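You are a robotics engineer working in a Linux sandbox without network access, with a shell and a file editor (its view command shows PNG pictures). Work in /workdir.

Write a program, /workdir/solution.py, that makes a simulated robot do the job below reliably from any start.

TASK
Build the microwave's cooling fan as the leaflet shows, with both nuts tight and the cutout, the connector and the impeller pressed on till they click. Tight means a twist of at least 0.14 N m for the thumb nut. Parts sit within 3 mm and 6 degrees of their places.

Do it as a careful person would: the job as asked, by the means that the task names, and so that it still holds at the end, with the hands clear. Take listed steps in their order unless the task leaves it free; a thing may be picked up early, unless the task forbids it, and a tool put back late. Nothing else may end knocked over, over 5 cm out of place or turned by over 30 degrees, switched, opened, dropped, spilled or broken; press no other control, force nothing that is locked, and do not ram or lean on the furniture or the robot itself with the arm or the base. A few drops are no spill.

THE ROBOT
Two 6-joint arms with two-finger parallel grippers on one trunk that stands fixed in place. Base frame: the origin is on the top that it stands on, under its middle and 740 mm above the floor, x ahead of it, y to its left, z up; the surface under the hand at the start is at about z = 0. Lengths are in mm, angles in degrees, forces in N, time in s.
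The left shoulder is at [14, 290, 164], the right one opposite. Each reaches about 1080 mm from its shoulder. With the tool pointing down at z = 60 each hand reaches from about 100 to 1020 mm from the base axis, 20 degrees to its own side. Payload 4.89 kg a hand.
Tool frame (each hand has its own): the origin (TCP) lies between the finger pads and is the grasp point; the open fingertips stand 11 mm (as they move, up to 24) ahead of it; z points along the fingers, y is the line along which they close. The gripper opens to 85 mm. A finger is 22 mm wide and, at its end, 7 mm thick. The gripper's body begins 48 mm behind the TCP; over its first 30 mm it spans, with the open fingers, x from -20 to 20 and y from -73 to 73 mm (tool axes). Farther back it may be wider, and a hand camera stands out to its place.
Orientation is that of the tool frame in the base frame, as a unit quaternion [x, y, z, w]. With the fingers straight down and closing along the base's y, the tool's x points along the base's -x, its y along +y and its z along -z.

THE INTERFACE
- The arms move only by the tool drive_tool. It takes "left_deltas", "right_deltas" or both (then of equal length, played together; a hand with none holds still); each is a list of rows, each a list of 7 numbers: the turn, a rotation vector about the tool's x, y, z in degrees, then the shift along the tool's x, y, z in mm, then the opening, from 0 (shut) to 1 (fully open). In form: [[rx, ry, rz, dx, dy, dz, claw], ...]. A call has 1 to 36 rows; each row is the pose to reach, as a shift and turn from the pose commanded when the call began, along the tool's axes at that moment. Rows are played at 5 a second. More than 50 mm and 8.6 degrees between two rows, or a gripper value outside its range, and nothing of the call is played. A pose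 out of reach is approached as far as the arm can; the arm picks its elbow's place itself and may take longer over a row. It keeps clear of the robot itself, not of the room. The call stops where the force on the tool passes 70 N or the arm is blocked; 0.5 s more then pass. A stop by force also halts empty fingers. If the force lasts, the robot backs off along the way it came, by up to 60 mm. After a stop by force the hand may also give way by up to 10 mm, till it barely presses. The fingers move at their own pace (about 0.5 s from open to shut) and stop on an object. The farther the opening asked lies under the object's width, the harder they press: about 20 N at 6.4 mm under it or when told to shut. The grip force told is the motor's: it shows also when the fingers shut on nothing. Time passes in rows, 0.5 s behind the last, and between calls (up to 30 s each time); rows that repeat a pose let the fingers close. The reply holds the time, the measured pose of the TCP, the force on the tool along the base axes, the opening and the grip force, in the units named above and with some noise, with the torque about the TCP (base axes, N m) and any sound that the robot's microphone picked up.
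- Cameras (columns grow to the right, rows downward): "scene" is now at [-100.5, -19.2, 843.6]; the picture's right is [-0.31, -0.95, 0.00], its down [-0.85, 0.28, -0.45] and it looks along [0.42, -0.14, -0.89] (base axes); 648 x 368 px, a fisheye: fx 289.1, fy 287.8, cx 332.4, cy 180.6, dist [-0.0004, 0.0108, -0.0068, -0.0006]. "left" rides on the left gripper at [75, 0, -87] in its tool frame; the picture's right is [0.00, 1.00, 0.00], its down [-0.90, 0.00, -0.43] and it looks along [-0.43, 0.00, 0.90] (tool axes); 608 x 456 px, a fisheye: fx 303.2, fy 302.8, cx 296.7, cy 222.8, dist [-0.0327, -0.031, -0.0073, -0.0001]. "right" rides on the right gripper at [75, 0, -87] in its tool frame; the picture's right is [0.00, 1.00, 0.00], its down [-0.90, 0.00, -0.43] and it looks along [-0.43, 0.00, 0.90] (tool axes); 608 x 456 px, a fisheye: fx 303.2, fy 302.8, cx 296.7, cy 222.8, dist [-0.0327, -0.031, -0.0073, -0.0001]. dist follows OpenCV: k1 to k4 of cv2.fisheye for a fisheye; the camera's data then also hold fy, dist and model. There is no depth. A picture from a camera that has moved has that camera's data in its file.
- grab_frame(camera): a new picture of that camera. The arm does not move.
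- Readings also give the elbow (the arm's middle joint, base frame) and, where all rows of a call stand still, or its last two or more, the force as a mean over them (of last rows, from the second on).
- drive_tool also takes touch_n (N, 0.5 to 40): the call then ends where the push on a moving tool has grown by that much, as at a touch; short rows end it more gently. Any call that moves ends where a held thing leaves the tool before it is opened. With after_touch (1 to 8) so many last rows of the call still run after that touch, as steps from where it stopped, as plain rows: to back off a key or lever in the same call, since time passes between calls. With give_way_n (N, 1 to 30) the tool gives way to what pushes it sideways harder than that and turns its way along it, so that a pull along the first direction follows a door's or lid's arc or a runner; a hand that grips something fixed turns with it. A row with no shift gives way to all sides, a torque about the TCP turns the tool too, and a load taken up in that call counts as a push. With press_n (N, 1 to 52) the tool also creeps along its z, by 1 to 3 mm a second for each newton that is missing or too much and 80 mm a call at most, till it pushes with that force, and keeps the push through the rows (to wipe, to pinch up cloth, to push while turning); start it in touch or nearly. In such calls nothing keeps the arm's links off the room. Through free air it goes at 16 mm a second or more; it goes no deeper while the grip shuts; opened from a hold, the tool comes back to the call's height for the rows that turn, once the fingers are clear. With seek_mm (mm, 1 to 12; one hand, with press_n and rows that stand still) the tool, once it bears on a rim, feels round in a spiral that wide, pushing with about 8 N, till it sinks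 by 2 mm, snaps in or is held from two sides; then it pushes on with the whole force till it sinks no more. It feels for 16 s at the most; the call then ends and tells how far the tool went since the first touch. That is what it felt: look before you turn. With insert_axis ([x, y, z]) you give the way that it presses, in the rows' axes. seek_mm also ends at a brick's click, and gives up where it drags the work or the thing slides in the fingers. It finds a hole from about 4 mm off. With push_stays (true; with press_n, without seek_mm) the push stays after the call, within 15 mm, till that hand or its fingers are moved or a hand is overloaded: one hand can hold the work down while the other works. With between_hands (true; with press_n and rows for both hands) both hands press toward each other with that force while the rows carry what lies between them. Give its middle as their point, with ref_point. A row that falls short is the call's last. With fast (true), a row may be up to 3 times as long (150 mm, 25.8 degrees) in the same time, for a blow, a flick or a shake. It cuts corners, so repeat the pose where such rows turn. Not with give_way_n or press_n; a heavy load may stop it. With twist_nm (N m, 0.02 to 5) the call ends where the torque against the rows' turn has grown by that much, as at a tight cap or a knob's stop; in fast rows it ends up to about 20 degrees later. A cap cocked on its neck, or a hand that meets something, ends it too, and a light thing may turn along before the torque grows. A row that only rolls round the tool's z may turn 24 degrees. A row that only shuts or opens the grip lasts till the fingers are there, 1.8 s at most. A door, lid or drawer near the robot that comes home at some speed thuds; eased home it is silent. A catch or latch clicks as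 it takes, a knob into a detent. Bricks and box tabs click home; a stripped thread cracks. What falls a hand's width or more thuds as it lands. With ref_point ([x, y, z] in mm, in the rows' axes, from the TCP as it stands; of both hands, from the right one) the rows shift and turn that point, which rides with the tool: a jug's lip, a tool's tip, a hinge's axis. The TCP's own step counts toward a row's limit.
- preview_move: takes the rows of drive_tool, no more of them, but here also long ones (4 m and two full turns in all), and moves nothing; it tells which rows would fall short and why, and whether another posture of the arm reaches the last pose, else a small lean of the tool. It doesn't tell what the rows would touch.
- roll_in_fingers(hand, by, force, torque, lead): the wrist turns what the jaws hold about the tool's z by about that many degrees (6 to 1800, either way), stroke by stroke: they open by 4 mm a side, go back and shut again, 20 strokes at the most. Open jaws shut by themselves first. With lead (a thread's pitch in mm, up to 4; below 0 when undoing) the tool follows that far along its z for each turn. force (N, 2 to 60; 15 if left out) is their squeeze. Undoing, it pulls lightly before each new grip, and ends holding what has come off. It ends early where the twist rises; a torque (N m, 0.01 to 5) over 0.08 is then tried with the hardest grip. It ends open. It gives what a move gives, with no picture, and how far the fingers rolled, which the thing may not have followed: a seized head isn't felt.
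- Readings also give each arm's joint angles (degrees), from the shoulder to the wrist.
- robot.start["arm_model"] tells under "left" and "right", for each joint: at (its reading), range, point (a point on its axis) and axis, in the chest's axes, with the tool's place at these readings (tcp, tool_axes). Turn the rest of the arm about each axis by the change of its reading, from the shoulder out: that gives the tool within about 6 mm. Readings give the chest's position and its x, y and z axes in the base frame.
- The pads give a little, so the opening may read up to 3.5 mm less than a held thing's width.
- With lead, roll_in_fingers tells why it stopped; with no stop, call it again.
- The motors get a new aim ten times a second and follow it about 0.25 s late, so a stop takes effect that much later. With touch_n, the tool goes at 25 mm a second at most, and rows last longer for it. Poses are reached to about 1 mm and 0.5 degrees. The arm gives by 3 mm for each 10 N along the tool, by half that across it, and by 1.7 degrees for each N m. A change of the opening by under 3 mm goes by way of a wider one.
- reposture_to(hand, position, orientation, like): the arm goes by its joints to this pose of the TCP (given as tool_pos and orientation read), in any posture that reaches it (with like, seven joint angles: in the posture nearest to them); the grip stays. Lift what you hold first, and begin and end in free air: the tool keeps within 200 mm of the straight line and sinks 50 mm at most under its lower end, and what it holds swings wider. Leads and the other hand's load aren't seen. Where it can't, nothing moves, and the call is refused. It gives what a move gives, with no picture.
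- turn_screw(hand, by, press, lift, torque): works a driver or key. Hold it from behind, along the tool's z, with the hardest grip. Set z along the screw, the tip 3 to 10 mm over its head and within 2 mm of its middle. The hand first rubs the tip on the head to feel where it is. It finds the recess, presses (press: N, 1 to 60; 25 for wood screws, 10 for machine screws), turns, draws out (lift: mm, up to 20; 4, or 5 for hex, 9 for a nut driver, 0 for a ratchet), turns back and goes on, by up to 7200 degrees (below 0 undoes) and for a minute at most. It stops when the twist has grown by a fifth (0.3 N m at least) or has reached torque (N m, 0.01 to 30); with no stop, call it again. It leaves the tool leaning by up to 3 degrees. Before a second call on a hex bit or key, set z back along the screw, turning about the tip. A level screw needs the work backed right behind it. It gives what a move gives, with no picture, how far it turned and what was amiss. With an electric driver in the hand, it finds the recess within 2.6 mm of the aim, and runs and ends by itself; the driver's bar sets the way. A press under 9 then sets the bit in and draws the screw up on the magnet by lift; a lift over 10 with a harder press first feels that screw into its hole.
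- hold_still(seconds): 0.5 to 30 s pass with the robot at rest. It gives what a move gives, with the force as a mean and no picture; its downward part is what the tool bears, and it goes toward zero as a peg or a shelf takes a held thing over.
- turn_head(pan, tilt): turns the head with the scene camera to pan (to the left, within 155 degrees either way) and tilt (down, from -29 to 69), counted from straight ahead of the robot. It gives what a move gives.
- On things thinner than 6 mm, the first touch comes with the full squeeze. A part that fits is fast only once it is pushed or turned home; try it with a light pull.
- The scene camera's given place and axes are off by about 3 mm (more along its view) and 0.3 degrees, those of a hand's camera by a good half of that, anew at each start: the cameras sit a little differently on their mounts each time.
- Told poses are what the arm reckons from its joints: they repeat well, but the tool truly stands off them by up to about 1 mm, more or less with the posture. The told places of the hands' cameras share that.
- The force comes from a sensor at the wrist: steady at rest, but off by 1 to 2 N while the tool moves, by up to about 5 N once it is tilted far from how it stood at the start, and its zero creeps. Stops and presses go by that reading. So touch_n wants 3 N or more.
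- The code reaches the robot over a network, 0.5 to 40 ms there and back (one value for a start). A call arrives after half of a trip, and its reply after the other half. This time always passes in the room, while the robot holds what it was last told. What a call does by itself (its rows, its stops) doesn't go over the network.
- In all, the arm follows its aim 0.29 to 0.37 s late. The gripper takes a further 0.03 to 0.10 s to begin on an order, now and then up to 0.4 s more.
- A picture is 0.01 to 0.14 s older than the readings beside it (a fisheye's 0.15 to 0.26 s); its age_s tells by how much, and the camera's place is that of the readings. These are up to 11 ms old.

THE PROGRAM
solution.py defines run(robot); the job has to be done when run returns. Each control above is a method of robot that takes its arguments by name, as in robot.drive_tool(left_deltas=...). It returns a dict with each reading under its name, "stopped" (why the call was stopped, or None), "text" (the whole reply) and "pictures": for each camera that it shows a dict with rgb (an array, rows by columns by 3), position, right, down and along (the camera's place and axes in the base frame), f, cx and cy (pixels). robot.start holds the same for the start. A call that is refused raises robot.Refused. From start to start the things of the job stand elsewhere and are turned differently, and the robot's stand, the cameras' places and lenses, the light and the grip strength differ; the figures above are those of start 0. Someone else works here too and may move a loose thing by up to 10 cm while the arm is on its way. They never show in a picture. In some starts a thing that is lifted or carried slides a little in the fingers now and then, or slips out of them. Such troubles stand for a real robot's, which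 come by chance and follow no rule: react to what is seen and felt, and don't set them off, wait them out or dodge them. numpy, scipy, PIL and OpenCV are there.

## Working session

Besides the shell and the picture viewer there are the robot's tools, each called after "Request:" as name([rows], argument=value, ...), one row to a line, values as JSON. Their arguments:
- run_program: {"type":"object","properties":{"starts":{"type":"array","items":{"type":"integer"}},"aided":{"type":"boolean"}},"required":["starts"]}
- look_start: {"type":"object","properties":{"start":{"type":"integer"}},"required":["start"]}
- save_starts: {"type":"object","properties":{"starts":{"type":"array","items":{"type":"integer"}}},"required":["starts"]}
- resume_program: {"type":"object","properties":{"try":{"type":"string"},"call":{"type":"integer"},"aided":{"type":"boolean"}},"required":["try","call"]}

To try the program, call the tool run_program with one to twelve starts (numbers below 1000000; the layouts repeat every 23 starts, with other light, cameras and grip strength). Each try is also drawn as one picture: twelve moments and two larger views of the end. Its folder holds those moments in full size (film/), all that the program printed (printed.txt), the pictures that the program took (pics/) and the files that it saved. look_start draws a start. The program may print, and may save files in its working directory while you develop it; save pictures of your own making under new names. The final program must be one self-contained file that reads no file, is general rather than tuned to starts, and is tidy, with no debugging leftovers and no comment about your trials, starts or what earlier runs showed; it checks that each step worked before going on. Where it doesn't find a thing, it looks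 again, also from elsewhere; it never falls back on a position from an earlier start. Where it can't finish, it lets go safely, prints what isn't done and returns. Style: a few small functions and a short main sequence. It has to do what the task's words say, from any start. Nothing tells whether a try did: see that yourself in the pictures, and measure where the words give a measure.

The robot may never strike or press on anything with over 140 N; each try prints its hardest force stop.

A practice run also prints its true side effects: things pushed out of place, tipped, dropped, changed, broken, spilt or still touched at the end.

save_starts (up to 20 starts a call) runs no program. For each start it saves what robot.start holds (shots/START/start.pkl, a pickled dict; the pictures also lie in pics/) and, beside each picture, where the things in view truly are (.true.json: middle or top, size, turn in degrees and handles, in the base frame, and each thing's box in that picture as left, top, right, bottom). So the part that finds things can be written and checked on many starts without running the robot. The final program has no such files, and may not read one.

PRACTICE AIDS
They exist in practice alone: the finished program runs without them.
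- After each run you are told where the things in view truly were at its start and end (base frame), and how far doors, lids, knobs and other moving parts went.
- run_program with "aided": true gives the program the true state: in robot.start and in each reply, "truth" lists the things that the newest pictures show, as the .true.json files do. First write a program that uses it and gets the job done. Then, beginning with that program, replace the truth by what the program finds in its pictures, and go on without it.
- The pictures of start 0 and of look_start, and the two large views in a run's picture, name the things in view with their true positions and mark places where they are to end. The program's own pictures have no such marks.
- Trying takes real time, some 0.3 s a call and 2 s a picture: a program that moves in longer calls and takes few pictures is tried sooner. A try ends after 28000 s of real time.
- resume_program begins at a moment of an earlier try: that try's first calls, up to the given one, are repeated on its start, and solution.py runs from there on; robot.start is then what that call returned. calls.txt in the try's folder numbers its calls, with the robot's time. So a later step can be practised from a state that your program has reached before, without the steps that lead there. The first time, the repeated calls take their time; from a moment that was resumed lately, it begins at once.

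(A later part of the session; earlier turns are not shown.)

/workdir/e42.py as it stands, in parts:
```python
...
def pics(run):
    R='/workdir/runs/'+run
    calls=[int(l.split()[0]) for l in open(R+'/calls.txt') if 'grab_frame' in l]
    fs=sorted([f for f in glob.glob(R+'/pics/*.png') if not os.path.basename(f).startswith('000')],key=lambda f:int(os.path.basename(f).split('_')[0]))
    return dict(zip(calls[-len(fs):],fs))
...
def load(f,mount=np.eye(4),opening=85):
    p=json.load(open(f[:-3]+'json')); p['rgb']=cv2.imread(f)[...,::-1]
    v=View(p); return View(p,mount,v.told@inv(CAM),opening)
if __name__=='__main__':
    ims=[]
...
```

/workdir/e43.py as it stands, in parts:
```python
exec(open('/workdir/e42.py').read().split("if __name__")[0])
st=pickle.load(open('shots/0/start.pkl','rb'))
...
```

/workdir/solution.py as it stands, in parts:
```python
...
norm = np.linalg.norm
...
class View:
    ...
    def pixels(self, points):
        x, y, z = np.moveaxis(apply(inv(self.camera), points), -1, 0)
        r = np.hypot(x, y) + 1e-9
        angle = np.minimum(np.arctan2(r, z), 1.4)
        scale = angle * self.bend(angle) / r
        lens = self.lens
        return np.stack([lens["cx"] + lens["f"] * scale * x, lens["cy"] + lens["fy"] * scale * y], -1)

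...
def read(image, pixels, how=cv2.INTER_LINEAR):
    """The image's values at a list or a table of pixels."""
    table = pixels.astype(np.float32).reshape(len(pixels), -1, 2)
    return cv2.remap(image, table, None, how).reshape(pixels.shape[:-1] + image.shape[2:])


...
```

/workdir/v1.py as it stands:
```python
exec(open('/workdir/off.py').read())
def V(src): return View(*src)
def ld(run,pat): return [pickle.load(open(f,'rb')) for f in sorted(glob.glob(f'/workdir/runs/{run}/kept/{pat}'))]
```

Request:
run_program(starts=[185,187,189,191,193,195,197,199,201,203], aided=false)

```text
start 185: the program ran to its end; ended at 1007 s after 561 calls; force stops 0; side effects: none; picture: runs/042_start185/film.png
truly, at the start (base frame, mm): stator middle [186.0, 142.0, 17.0], turned 83.0 degrees; rotor middle [152.0, 27.0, 38.0], turned -127.0 degrees; bearing bridge middle [235.0, 229.0, 4.0], turned 178.0 degrees; bronze bush middle [409.0, -21.0, 6.0], turned -177.0 degrees; bearing bridge middle [119.0, 298.0, 4.0], turned 23.0 degrees; bronze bush middle [209.0, 288.0, 6.0], turned 43.0 degrees; nylon spacer middle [260.0, 319.0, 6.0], turned -24.0 degrees; nylon spacer middle [391.0, 315.0, 6.0], turned -77.0 degrees; nylon spacer middle [471.0, 174.0, 6.0], turned -50.0 degrees; nylon spacer middle [154.0, -214.0, 6.0], turned -89.0 degrees; fan shroud middle [254.0, -596.0, 52.0], turned 173.0 degrees; thumb nut middle [156.0, -262.0, 8.0], turned 12.0 degrees; thumb nut middle [441.0, -84.0, 8.0], turned -36.0 degrees; thermal cutout middle [271.0, -284.0, 9.0], turned 46.0 degrees; motor connector middle [329.0, -354.0, 9.0], turned 144.0 degrees; impeller middle [227.0, -438.0, 30.0], turned -82.0 degrees
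truly, at the end (base frame, mm): stator middle [312.0, -120.0, 50.0], turned -90.0 degrees; rotor middle [295.0, -120.0, 60.0], turned -130.0 degrees; bearing bridge middle [295.0, -120.0, 72.0], turned 90.0 degrees; bronze bush middle [295.0, -120.0, 77.0], turned 132.0 degrees; fan shroud middle [288.0, -120.0, 72.0], turned -90.0 degrees; thumb nut middle [295.0, -150.0, 83.0], turned -69.0 degrees; thermal cutout middle [336.0, -109.0, 73.0], turned 91.0 degrees; motor connector middle [336.0, -132.0, 73.0], turned -90.0 degrees; impeller middle [295.0, -122.0, 106.0], turned -72.0 degrees
the lower bridge is on
the lower bush is on
the lower left spacer is on
the lower right spacer is on
the stator is on
the rotor is on
the upper left spacer is on
the upper right spacer is on
the upper bridge is on
the upper bush is on
the left thumb nut is on
the right thumb nut is on
the connector is on
a thermal cutout is not where it was; trying again
the cutout is on
the impeller is on
the shroud is on

start 187: the program ran to its end; ended at 987 s after 575 calls; force stops 0; side effects: none; picture: runs/042_start187/film.png
truly, at the start (base frame, mm): stator middle [306.0, 209.0, 19.0], turned 137.0 degrees; rotor middle [419.0, 119.0, 48.0], turned 169.0 degrees; bearing bridge middle [113.0, 284.0, 4.0], turned 85.0 degrees; bearing bridge middle [182.0, 244.0, 4.0], turned 127.0 degrees; bronze bush middle [534.0, 268.0, 6.0], turned -70.0 degrees; nylon spacer middle [406.0, -20.0, 6.0], turned 9.0 degrees; nylon spacer middle [207.0, 63.0, 6.0], turned -19.0 degrees; nylon spacer middle [406.0, 237.0, 6.0], turned -143.0 degrees; fan shroud middle [190.0, -587.0, 52.0], turned 83.0 degrees; thumb nut middle [273.0, -269.0, 8.0], turned 63.0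 degrees; motor connector middle [415.0, -162.0, 9.0], turned -102.0 degrees; impeller middle [441.0, -449.0, 20.0], turned 10.0 degrees; leaflet middle [609.0, -116.0, 133.0], turned -90.0 degrees; motor rest middle [392.0, 102.0, 13.0], turned -88.0 degrees; peg stand middle [325.0, -395.0, 11.0], turned -90.0 degrees
truly, at the end (base frame, mm): stator middle [312.0, -120.0, 50.0], turned -90.0 degrees; rotor middle [295.0, -120.0, 60.0], turned 158.0 degrees; bearing bridge middle [295.0, -120.0, 72.0], turned 90.0 degrees; bronze bush middle [295.0, -120.0, 77.0], turned -91.0 degrees; fan shroud middle [298.0, -125.0, 72.0], turned 30.0 degrees; thumb nut middle [295.0, -150.0, 83.0], turned -121.0 degrees; thumb nut middle [295.0, -90.0, 83.0], turned 22.0 degrees; thermal cutout middle [336.0, -108.0, 73.0], turned -90.0 degrees; impeller middle [297.0, -120.0, 106.0], turned 0.0 degrees
the lower bridge is on
the lower bush is on
the lower left spacer is on
the lower right spacer is on
the stator is on
the rotor is on
the upper left spacer is on
the upper right spacer is on
the upper bridge is on
the upper bush is on
the left thumb nut is on
the right thumb nut is on
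the connector is on
the cutout is on
the impeller is on
the shroud is on

start 189: the program ran to its end; ended at 1017 s after 575 calls; force stops 0; side effects: none; picture: runs/042_start189/film.png
truly, at the start (base frame, mm): stator middle [177.0, -76.0, 24.0], turned 151.0 degrees; rotor middle [246.0, 313.0, 38.0], turned 144.0 degrees; bearing bridge middle [256.0, 63.0, 4.0], turned -138.0 degrees; bronze bush middle [465.0, 238.0, 6.0], turned -155.0 degrees; bearing bridge middle [79.0, 288.0, 4.0], turned -133.0 degrees; bronze bush middle [187.0, 38.0, 6.0], turned 176.0 degrees; nylon spacer middle [146.0, 221.0, 6.0], turned -20.0 degrees; nylon spacer middle [225.0, 207.0, 6.0], turned 20.0 degrees; nylon spacer middle [84.0, -76.0, 6.0], turned 38.0 degrees; nylon spacer middle [118.0, 163.0, 6.0], turned 132.0 degrees; fan shroud middle [416.0, -567.0, 52.0], turned 94.0 degrees; thumb nut middle [100.0, -190.0, 8.0], turned -59.0 degrees; thumb nut middle [266.0, -409.0, 8.0], turned 167.0 degrees; thermal cutout middle [130.0, -313.0, 9.0], turned 159.0 degrees; motor connector middle [373.0, -323.0, 9.0], turned 56.0 degrees; impeller middle [423.0, -398.0, 20.0], turned 144.0 degrees
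truly, at the end (base frame, mm): stator middle [313.0, -120.0, 50.0], turned -90.0 degrees; rotor middle [295.0, -120.0, 60.0], turned -145.0 degrees; bronze bush middle [295.0, -120.0, 77.0], turned -156.0 degrees; bearing bridge middle [295.0, -120.0, 72.0], turned 90.0 degrees; nylon spacer middle [294.0, -150.0, 62.0], turned -28.0 degrees; nylon spacer middle [295.0, -90.0, 62.0], turned 116.0 degrees; fan shroud middle [298.0, -115.0, 72.0], turned 150.0 degrees; thumb nut middle [295.0, -150.0, 83.0], turned -147.0 degrees; thumb nut middle [295.0, -90.0, 83.0], turned 118.0 degrees; thermal cutout middle [336.0, -108.0, 73.0], turned 91.0 degrees; motor connector middle [336.0, -131.0, 73.0], turned -90.0 degrees; impeller middle [293.0, -119.0, 106.0], turned 144.0 degrees
a bearing bridge is not where it was; trying again
the lower bridge is on
the lower bush is on
the lower left spacer is on
the lower right spacer is on
the stator is on
the rotor is on
the upper left spacer is on
the upper right spacer is on
the upper bridge is on
the upper bush is on
the left thumb nut is on
the right thumb nut is on
the connector is on
the cutout is on
the impeller is on
the shroud is on

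start 191: the program ran to its end; ended at 1007 s after 598 calls; force stops 0; side effects: none; picture: runs/042_start191/film.png
truly, at the start (base frame, mm): stator middle [233.0, 398.0, 17.0], turned 115.0 degrees; rotor middle [404.0, 293.0, 38.0], turned -73.0 degrees; bearing bridge middle [225.0, 103.0, 4.0], turned 58.0 degrees; bronze bush middle [180.0, 292.0, 6.0], turned -73.0 degrees; bearing bridge middle [239.0, 223.0, 4.0], turned 95.0 degrees; bronze bush middle [170.0, 29.0, 6.0], turned -133.0 degrees; nylon spacer middle [144.0, -54.0, 6.0], turned -138.0 degrees; nylon spacer middle [287.0, 242.0, 6.0], turned -118.0 degrees; nylon spacer middle [565.0, 140.0, 6.0], turned -13.0 degrees; fan shroud middle [309.0, -559.0, 52.0], turned 83.0 degrees; thumb nut middle [263.0, -278.0, 8.0], turned 13.0 degrees; thumb nut middle [133.0, -159.0, 8.0], turned 161.0 degrees; thermal cutout middle [340.0, -253.0, 9.0], turned -108.0 degrees; motor connector middle [221.0, -204.0, 9.0], turned -44.0 degrees; impeller middle [449.0, -405.0, 20.0], turned 102.0 degrees; leaflet middle [632.0, -103.0, 133.0], turned -96.0 degrees
truly, at the end (base frame, mm): stator middle [312.0, -70.0, 50.0], turned -90.0 degrees; bearing bridge middle [295.0, -70.0, 24.0], turned 91.0 degrees; bronze bush middle [295.0, -70.0, 77.0], turned 30.0 degrees; nylon spacer middle [295.0, -40.0, 34.0], turned -130.0 degrees; fan shroud middle [298.0, -64.0, 72.0], turned 150.0 degrees; impeller middle [294.0, -69.0, 106.0], turned 144.0 degrees
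the lower bridge is on
the lower bush is on
a nylon spacer is not where it was; trying again
the lower left spacer is on
the lower right spacer is on
the stator is on
the rotor is on
the upper left spacer is on
the upper right spacer is on
the upper bridge is on
the fingers did not get hold of a bronze bush; trying again
the fingers did not get hold of a bronze bush; trying again
the upper bush is on
the left thumb nut is on
the right thumb nut is on
the connector is on
the cutout is on
the impeller is on
the shroud is on

start 193: the program ran to its end; ended at 1148 s after 626 calls; force stops 0; side effects: none; picture: runs/042_start193/film.png
truly, at the start (base frame, mm): stator middle [130.0, 195.0, 17.0], turned 173.0 degrees; rotor middle [235.0, 114.0, 38.0], turned 124.0 degrees; bearing bridge middle [195.0, -234.0, 4.0], turned -5.0 degrees; bronze bush middle [418.0, -124.0, 6.0], turned -7.0 degrees; bearing bridge middle [161.0, -26.0, 4.0], turned -32.0 degrees; bronze bush middle [329.0, 339.0, 6.0], turned -68.0 degrees; nylon spacer middle [359.0, 273.0, 6.0], turned 46.0 degrees; nylon spacer middle [149.0, 330.0, 6.0], turned -109.0 degrees; nylon spacer middle [223.0, 213.0, 6.0], turned -166.0 degrees; nylon spacer middle [384.0, -8.0, 6.0], turned 63.0 degrees; fan shroud middle [302.0, -550.0, 52.0], turned -46.0 degrees; thumb nut middle [45.0, -236.0, 8.0], turned 82.0 degrees; thumb nut middle [92.0, -127.0, 8.0], turned 45.0 degrees; thermal cutout middle [160.0, -152.0, 9.0], turned 40.0 degrees; motor connector middle [411.0, -301.0, 9.0], turned -42.0 degrees; impeller middle [241.0, -310.0, 20.0], turned 96.0 degrees
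truly, at the end (base frame, mm): stator middle [312.0, -120.0, 50.0], turned -90.0 degrees; rotor middle [294.0, -120.0, 60.0], turned 115.0 degrees; bearing bridge middle [295.0, -120.0, 72.0], turned 90.0 degrees; bearing bridge middle [294.0, -120.0, 24.0], turned -90.0 degrees; bronze bush middle [295.0, -120.0, 77.0], turned -59.0 degrees; fan shroud middle [298.0, -126.0, 72.0], turned 30.0 degrees; thumb nut middle [295.0, -150.0, 83.0], turned 43.0 degrees; thumb nut middle [295.0, -90.0, 83.0], turned 2.0 degrees; thermal cutout middle [336.0, -109.0, 73.0], turned 90.0 degrees; impeller middle [293.0, -119.0, 106.0], turned 144.0 degrees
the lower bridge is on
the lower bush is on
the lower left spacer is on
the lower right spacer is on
the stator has turned in the fingers; trying again
a stator has slipped from the fingers; trying again
the stator is on
the rotor is on
the upper left spacer is on
the upper right spacer is on
the upper bridge is on
the upper bush is on
the left thumb nut is on
a thumb nut has slipped from the fingers; trying again
the right thumb nut is on
the connector is on
the cutout is on
the impeller is on
the shroud is on

start 195: the program ran to its end; ended at 1091 s after 611 calls; force stops 0; side effects: none; picture: runs/042_start195/film.png
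truly, at the start (base frame, mm): stator middle [176.0, -31.0, 25.0], turned 109.0 degrees; rotor middle [241.0, 242.0, 38.0], turned -94.0 degrees; bearing bridge middle [42.0, 211.0, 4.0], turned 40.0 degrees; bronze bush middle [222.0, 319.0, 6.0], turned -159.0 degrees; bearing bridge middle [133.0, 24.0, 4.0], turned -97.0 degrees; nylon spacer middle [307.0, 14.0, 6.0], turned -8.0 degrees; nylon spacer middle [409.0, -86.0, 6.0], turned 127.0 degrees; nylon spacer middle [259.0, 95.0, 6.0], turned 23.0 degrees; fan shroud middle [195.0, -549.0, 52.0], turned 35.0 degrees; thumb nut middle [144.0, -183.0, 8.0], turned -143.0 degrees; thumb nut middle [172.0, -323.0, 8.0], turned -104.0 degrees; motor connector middle [282.0, -248.0, 9.0], turned 93.0 degrees; impeller middle [391.0, -99.0, 21.0], turned 158.0 degrees; leaflet middle [638.0, -173.0, 133.0], turned -98.0 degrees; motor rest middle [388.0, 115.0, 13.0], turned -90.0 degrees; motor lead middle [323.0, -258.0, 4.0]
truly, at the end (base frame, mm): stator middle [312.0, -121.0, 50.0], turned -90.0 degrees; rotor middle [294.0, -120.0, 60.0], turned -118.0 degrees; bearing bridge middle [295.0, -120.0, 72.0], turned -90.0 degrees; bronze bush middle [294.0, -120.0, 77.0], turned 59.0 degrees; nylon spacer middle [295.0, -90.0, 62.0], turned 28.0 degrees; fan shroud middle [298.0, -126.0, 72.0], turned 30.0 degrees; thumb nut middle [295.0, -90.0, 83.0], turned 169.0 degrees; thumb nut middle [295.0, -150.0, 83.0], turned 92.0 degrees; thermal cutout middle [336.0, -109.0, 73.0], turned -91.0 degrees; motor connector middle [336.0, -132.0, 73.0], turned -91.0 degrees; impeller middle [292.0, -121.0, 106.0], turned -164.0 degrees
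the bearing bridge has turned in the fingers; trying again
the lower bridge is on
the lower bush is on
the lower left spacer is on
the lower right spacer is on
the stator is on
the rotor is on
the upper left spacer is on
the upper right spacer is on
the upper bridge is on
the upper bush is on
the left thumb nut is on
the right thumb nut is on
the connector is on
the cutout is on
the impeller is on
the shroud is on

start 197: the program ran to its end; ended at 1051 s after 608 calls; force stops 0; side effects: none; picture: runs/042_start197/film.png
truly, at the start (base frame, mm): stator middle [247.0, 131.0, 17.0], turned -65.0 degrees; rotor middle [289.0, -81.0, 38.0], turned 126.0 degrees; bearing bridge middle [423.0, -144.0, 4.0], turned 84.0 degrees; bronze bush middle [231.0, -103.0, 6.0], turned -147.0 degrees; bearing bridge middle [237.0, 277.0, 4.0], turned -142.0 degrees; bronze bush middle [311.0, 253.0, 6.0], turned -82.0 degrees; nylon spacer middle [170.0, -274.0, 6.0], turned -25.0 degrees; nylon spacer middle [471.0, -99.0, 6.0], turned -126.0 degrees; nylon spacer middle [87.0, -210.0, 6.0], turned -79.0 degrees; nylon spacer middle [88.0, 204.0, 6.0], turned -58.0 degrees; fan shroud middle [340.0, -701.0, 52.0], turned 31.0 degrees; thumb nut middle [145.0, -222.0, 8.0], turned 40.0 degrees; thumb nut middle [292.0, -356.0, 8.0], turned -107.0 degrees; thermal cutout middle [175.0, -323.0, 9.0], turned 18.0 degrees; motor connector middle [384.0, -372.0, 9.0], turned 177.0 degrees; impeller middle [427.0, -481.0, 20.0], turned -97.0 degrees
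truly, at the end (base frame, mm): stator middle [312.0, -220.0, 50.0], turned -91.0 degrees; bearing bridge middle [294.0, -220.0, 24.0], turned 90.0 degrees; bronze bush middle [295.0, -221.0, 77.0], turned -90.0 degrees; fan shroud middle [298.0, -226.0, 72.0], turned 30.0 degrees; impeller middle [295.0, -222.0, 106.0], turned -72.0 degrees
the lower bridge is on
the lower bush is on
the lower left spacer is on
the lower right spacer is on
the stator is on
the rotor is on
the upper left spacer is on
the upper right spacer is on
the upper bridge is on
the upper bush is on
the left thumb nut is on
the right thumb nut is on
the connector is on
the cutout is on
the impeller is on
the shroud is on

start 199: the program ran to its end; ended at 970 s after 548 calls; force stops 0; side effects: none; picture: runs/042_start199/film.png
truly, at the start (base frame, mm): stator middle [194.0, -98.0, 18.0], turned 23.0 degrees; rotor middle [275.0, 118.0, 38.0], turned 157.0 degrees; bearing bridge middle [429.0, -187.0, 4.0], turned 159.0 degrees; bronze bush middle [289.0, 30.0, 6.0], turned 136.0 degrees; bearing bridge middle [197.0, 229.0, 4.0], turned -43.0 degrees; bronze bush middle [151.0, 164.0, 6.0], turned -48.0 degrees; nylon spacer middle [502.0, -51.0, 6.0], turned -42.0 degrees; nylon spacer middle [127.0, 21.0, 6.0], turned -164.0 degrees; nylon spacer middle [269.0, -39.0, 6.0], turned 172.0 degrees; nylon spacer middle [74.0, 67.0, 6.0], turned -115.0 degrees; fan shroud middle [161.0, -673.0, 52.0], turned -25.0 degrees; thumb nut middle [187.0, -39.0, 8.0], turned 72.0 degrees; thumb nut middle [234.0, -386.0, 8.0], turned -32.0 degrees; thermal cutout middle [411.0, -285.0, 9.0], turned -78.0 degrees; motor connector middle [463.0, -136.0, 9.0],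 turned 165.0 degrees; impeller middle [429.0, -596.0, 20.0], turned -160.0 degrees
truly, at the end (base frame, mm): stator middle [312.0, -220.0, 50.0], turned -90.0 degrees; bearing bridge middle [295.0, -220.0, 24.0], turned 90.0 degrees; bronze bush middle [295.0, -220.0, 77.0], turned -61.0 degrees; fan shroud middle [298.0, -226.0, 72.0], turned 30.0 degrees; impeller middle [293.0, -221.0, 106.0], turned -145.0 degrees
the lower bridge is on
the lower bush is on
the lower left spacer is on
the lower right spacer is on
the stator is on
the rotor is on
the upper left spacer is on
the upper right spacer is on
the upper bridge is on
the upper bush is on
the left thumb nut is on
the right thumb nut is on
the connector is on
the cutout is on
the impeller is on
the shroud is on

start 201: the program ran to its end; ended at 992 s after 567 calls; force stops 0; side effects: none; picture: runs/042_start201/film.png
truly, at the start (base frame, mm): stator middle [352.0, 148.0, 27.0], turned -67.0 degrees; rotor middle [180.0, 34.0, 38.0], turned -9.0 degrees; bearing bridge middle [104.0, -34.0, 4.0], turned -113.0 degrees; bronze bush middle [515.0, 169.0, 6.0], turned 148.0 degrees; bearing bridge middle [371.0, 352.0, 4.0], turned 152.0 degrees; bronze bush middle [138.0, 320.0, 6.0], turned 82.0 degrees; nylon spacer middle [452.0, 269.0, 6.0], turned 34.0 degrees; nylon spacer middle [266.0, 6.0, 6.0], turned 108.0 degrees; nylon spacer middle [191.0, -14.0, 6.0], turned 104.0 degrees; fan shroud middle [207.0, -588.0, 52.0], turned 154.0 degrees; thumb nut middle [156.0, -160.0, 8.0], turned 147.0 degrees; thumb nut middle [240.0, -290.0, 8.0], turned 72.0 degrees; thermal cutout middle [421.0, -54.0, 9.0], turned -5.0 degrees; motor connector middle [439.0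, -92.0, 9.0], turned 104.0 degrees; impeller middle [326.0, -419.0, 30.0], turned -81.0 degrees; leaflet middle [597.0, -140.0, 133.0], turned -94.0 degrees
truly, at the end (base frame, mm): stator middle [312.0, -120.0, 50.0], turned -89.0 degrees; rotor middle [295.0, -121.0, 60.0], turned -8.0 degrees; bearing bridge middle [295.0, -120.0, 72.0], turned -90.0 degrees; bronze bush middle [295.0, -121.0, 77.0], turned 148.0 degrees; nylon spacer middle [295.0, -150.0, 62.0], turned 25.0 degrees; nylon spacer middle [295.0, -90.0, 62.0], turned 162.0 degrees; fan shroud middle [298.0, -115.0, 72.0], turned 150.0 degrees; thumb nut middle [295.0, -90.0, 83.0], turned 72.0 degrees; thumb nut middle [295.0, -150.0, 83.0], turned 9.0 degrees; thermal cutout middle [336.0, -109.0, 73.0], turned 89.0 degrees; impeller middle [296.0, -122.0, 106.0], turned -72.0 degrees
the lower bridge is on
the lower bush is on
the lower left spacer is on
the lower right spacer is on
the stator is on
the rotor is on
the upper left spacer is on
the upper right spacer is on
the upper bridge is on
the upper bush is on
the left thumb nut is on
the right thumb nut is on
the connector is on
the cutout is on
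the impeller is on
a fan shroud is not where it was; trying again
the shroud is on

start 203: the program ran to its end; ended at 961 s after 553 calls; force stops 0; side effects: none; picture: runs/042_start203/film.png
truly, at the start (base frame, mm): stator middle [287.0, 269.0, 17.0], turned -48.0 degrees; rotor middle [168.0, 345.0, 38.0], turned 81.0 degrees; bearing bridge middle [250.0, 42.0, 4.0], turned -53.0 degrees; bronze bush middle [140.0, -121.0, 6.0], turned -71.0 degrees; bearing bridge middle [165.0, 59.0, 4.0], turned 88.0 degrees; bronze bush middle [197.0, 306.0, 6.0], turned -29.0 degrees; nylon spacer middle [265.0, -260.0, 6.0], turned 73.0 degrees; nylon spacer middle [499.0, -4.0, 6.0], turned -7.0 degrees; nylon spacer middle [191.0, 183.0, 6.0], turned -178.0 degrees; nylon spacer middle [218.0, 348.0, 6.0], turned 93.0 degrees; fan shroud middle [248.0, -594.0, 52.0], turned 124.0 degrees; thumb nut middle [271.0, -308.0, 8.0], turned -12.0 degrees; thermal cutout middle [192.0, -441.0, 9.0], turned 149.0 degrees; motor connector middle [457.0, -179.0, 9.0], turned 170.0 degrees; impeller middle [391.0, -381.0, 20.0], turned 179.0 degrees; leaflet middle [632.0, -165.0, 133.0], turned -91.0 degrees
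truly, at the end (base frame, mm): stator middle [312.0, -120.0, 50.0], turned -91.0 degrees; rotor middle [295.0, -120.0, 60.0], turned -163.0 degrees; bearing bridge middle [295.0, -120.0, 72.0], turned -90.0 degrees; bronze bush middle [295.0, -120.0, 77.0], turned -1.0 degrees; fan shroud middle [298.0, -115.0, 72.0], turned 150.0 degrees; thumb nut middle [295.0, -150.0, 83.0], turned 175.0 degrees; thumb nut middle [295.0, -90.0, 83.0], turned -75.0 degrees; thermal cutout middle [336.0, -109.0, 73.0], turned 90.0 degrees; motor connector middle [336.0, -132.0, 73.0], turned -90.0 degrees; impeller middle [293.0, -121.0, 106.0], turned -144.0 degrees
the lower bridge is on
the lower bush is on
the lower left spacer is on
the lower right spacer is on
the stator is on
the rotor is on
the upper left spacer is on
the upper right spacer is on
the upper bridge is on
the upper bush is on
the left thumb nut is on
the right thumb nut is on
the connector is on
the cutout is on
the impeller is on
the shroud is on
```

```bash
cd /workdir && cat > e49.py <<'E'
exec(open('/workdir/e42.py').read().split("if __name__")[0])
Y={185:-120,187:-120,189:-120,191:-70,193:-120,195:-120,197:-220,199:-220,201:-120,203:-120}
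rows=[]
for s,y in Y.items():
    fs=list(pics(f'042_start{s}').values())[-12:]; vs=[load(f,opening=30) for f in fs]; c=np.array([305,y,75.])
    near=[v for v in vs if norm(v.camera[:3,3]-c)<230 and v.pixels(c[None])[0,1]>20 and abs(v.pixels(c[None])[0,0]-300)<200][-4:]
    ims=[]
    for v in (near[0],near[-1]):
        p=v.pixels(c[None])[0]; sz=150*303/norm(v.camera[:3,3]-c); k=256/sz; lo=p-sz/2
        im=cv2.warpAffine((255*(v.image.clip(0,255)/255)**.7).astype(np.uint8),np.array([[k,0,-lo[0]*k],[0,k,-lo[1]*k]]),(256,256),flags=cv2.INTER_CUBIC)[::-1,::-1,::-1].copy()
        cv2.putText(im,str(s),(3,16),0,.6,(0,255,255),2); ims.append(im)
    rows.append(np.vstack(ims))
cv2.imwrite('v/w.png',np.vstack([np.hstack(rows[:5]),np.hstack(rows[5:])]))
E
python3 e49.py 2>&1 | head; cmp solution.py runs/042_start185/solution.py && echo same
```

```text
same
```

View /workdir/v/w.png

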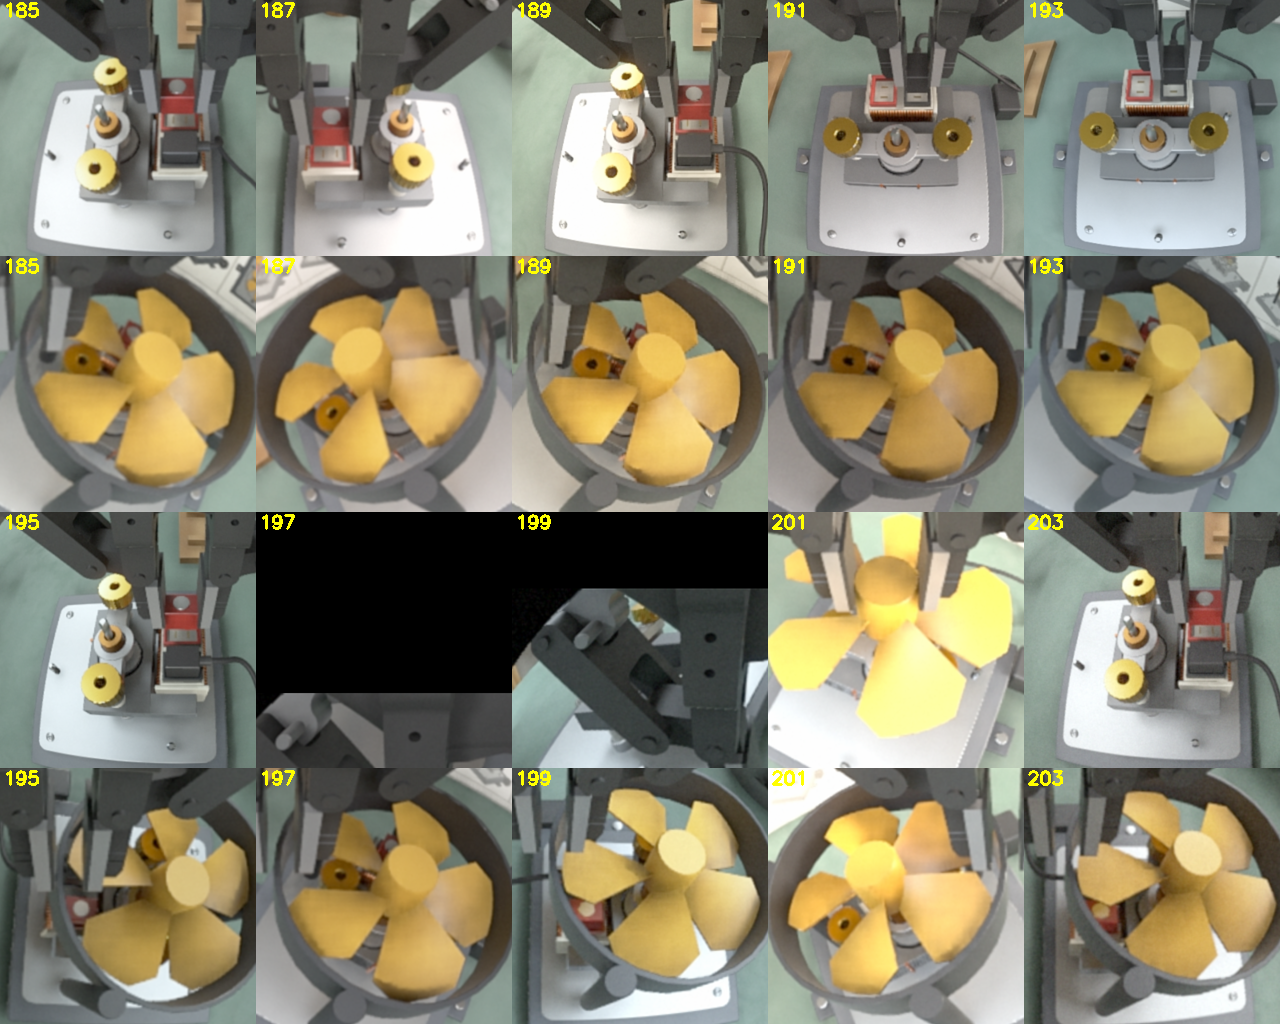

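View /workdir/runs/042_start191/film.png

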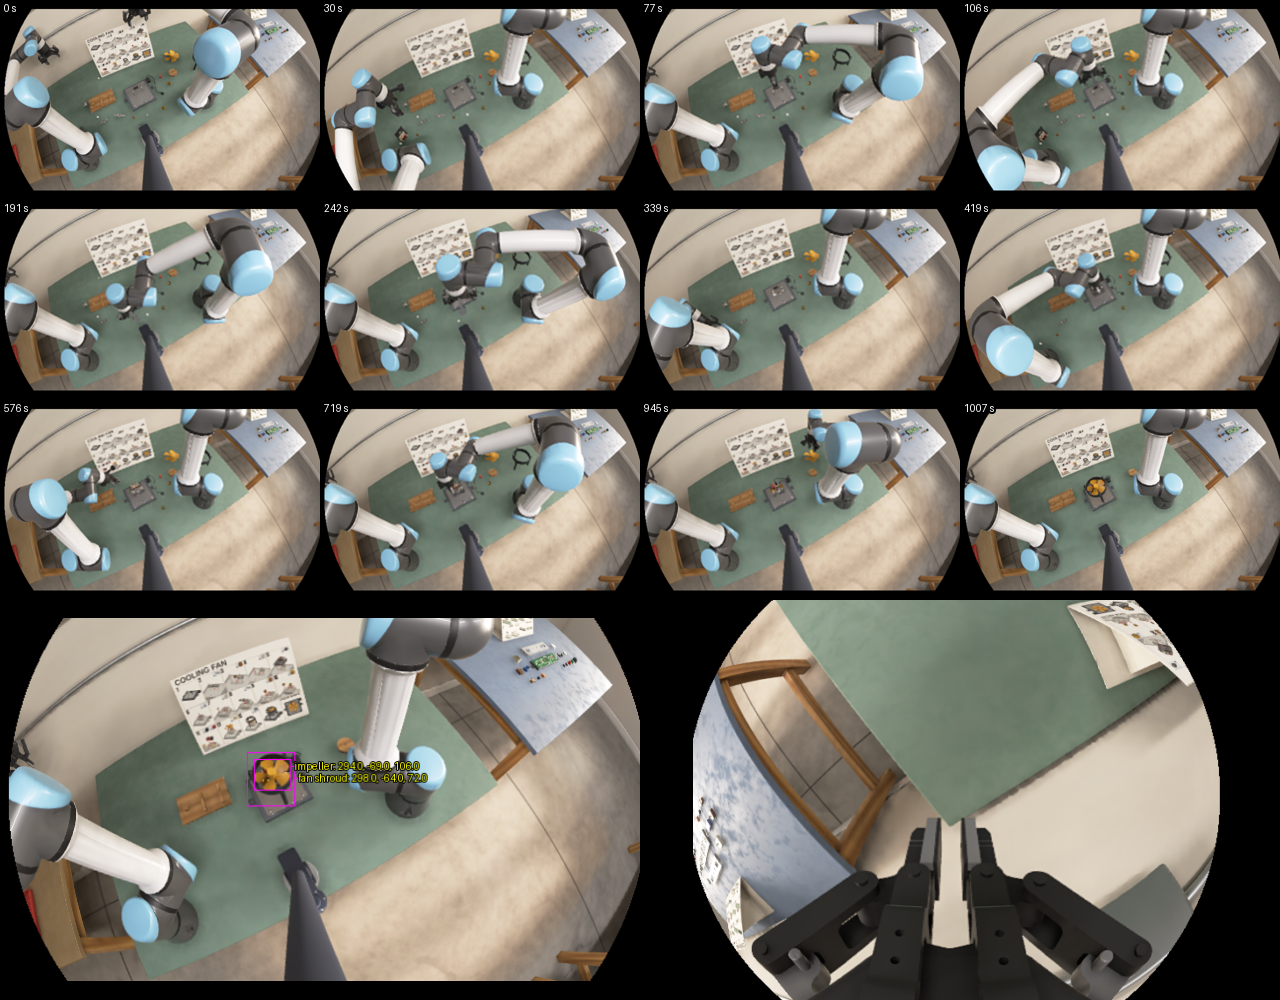

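```bash
cd /workdir && cat > e50.py <<'E'
exec(open('/workdir/e42.py').read().split("if __name__")[0])
rows=[]
for s,y in ((197,-220),(199,-220)):
    fs=list(pics(f'042_start{s}').values())[-26:]; vs=[load(f,opening=30) for f in fs]; c=np.array([305,y,75.])
    near=[v for v in vs if norm(v.camera[:3,3]-c)<200 and 60<v.pixels(c[None])[0,1]<330 and abs(v.pixels(c[None])[0,0]-300)<120][-6:-2]
    ims=[]
    for v in near:
        p=v.pixels(c[None])[0]; sz=150*303/norm(v.camera[:3,3]-c); k=300/sz; lo=p-sz/2
        im=cv2.warpAffine((255*(v.image.clip(0,255)/255)**.7).astype(np.uint8),np.array([[k,0,-lo[0]*k],[0,k,-lo[1]*k]]),(300,300),flags=cv2.INTER_CUBIC)[::-1,::-1,::-1].copy()
        cv2.putText(im,str(s),(3,16),0,.6,(0,255,255),2); ims.append(im)
    rows.append(np.hstack(ims))
cv2.imwrite('v/w.png',np.vstack(rows))
E
python3 e50.py 2>&1 | head; cmp solution.py sol_042.py && echo unchanged
```

```text
unchanged
```

View /workdir/v/w.png

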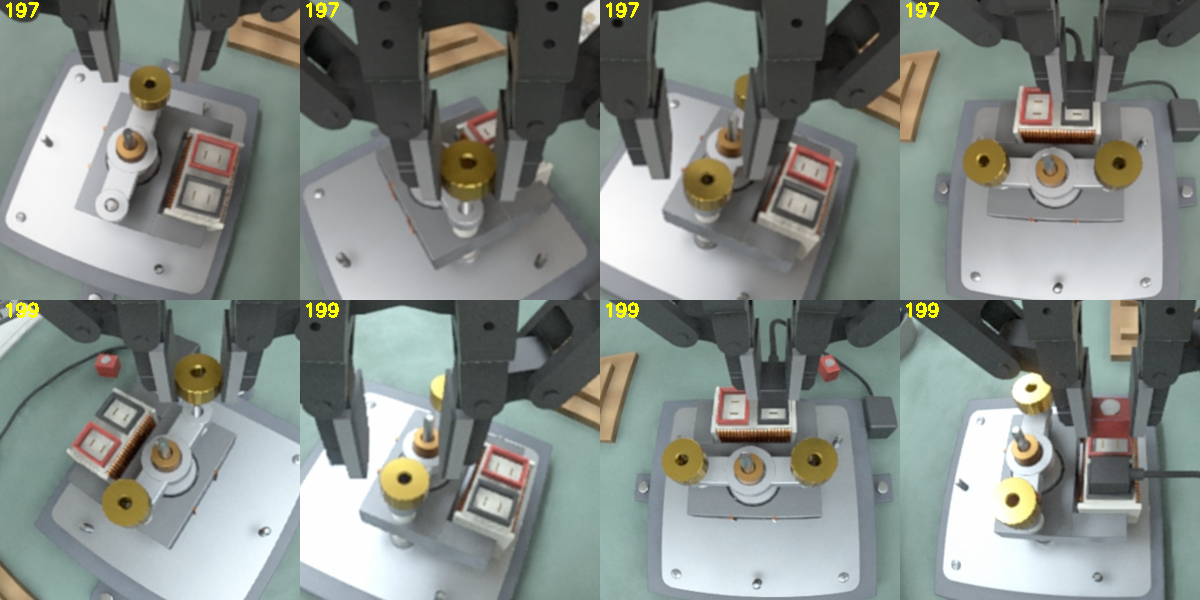

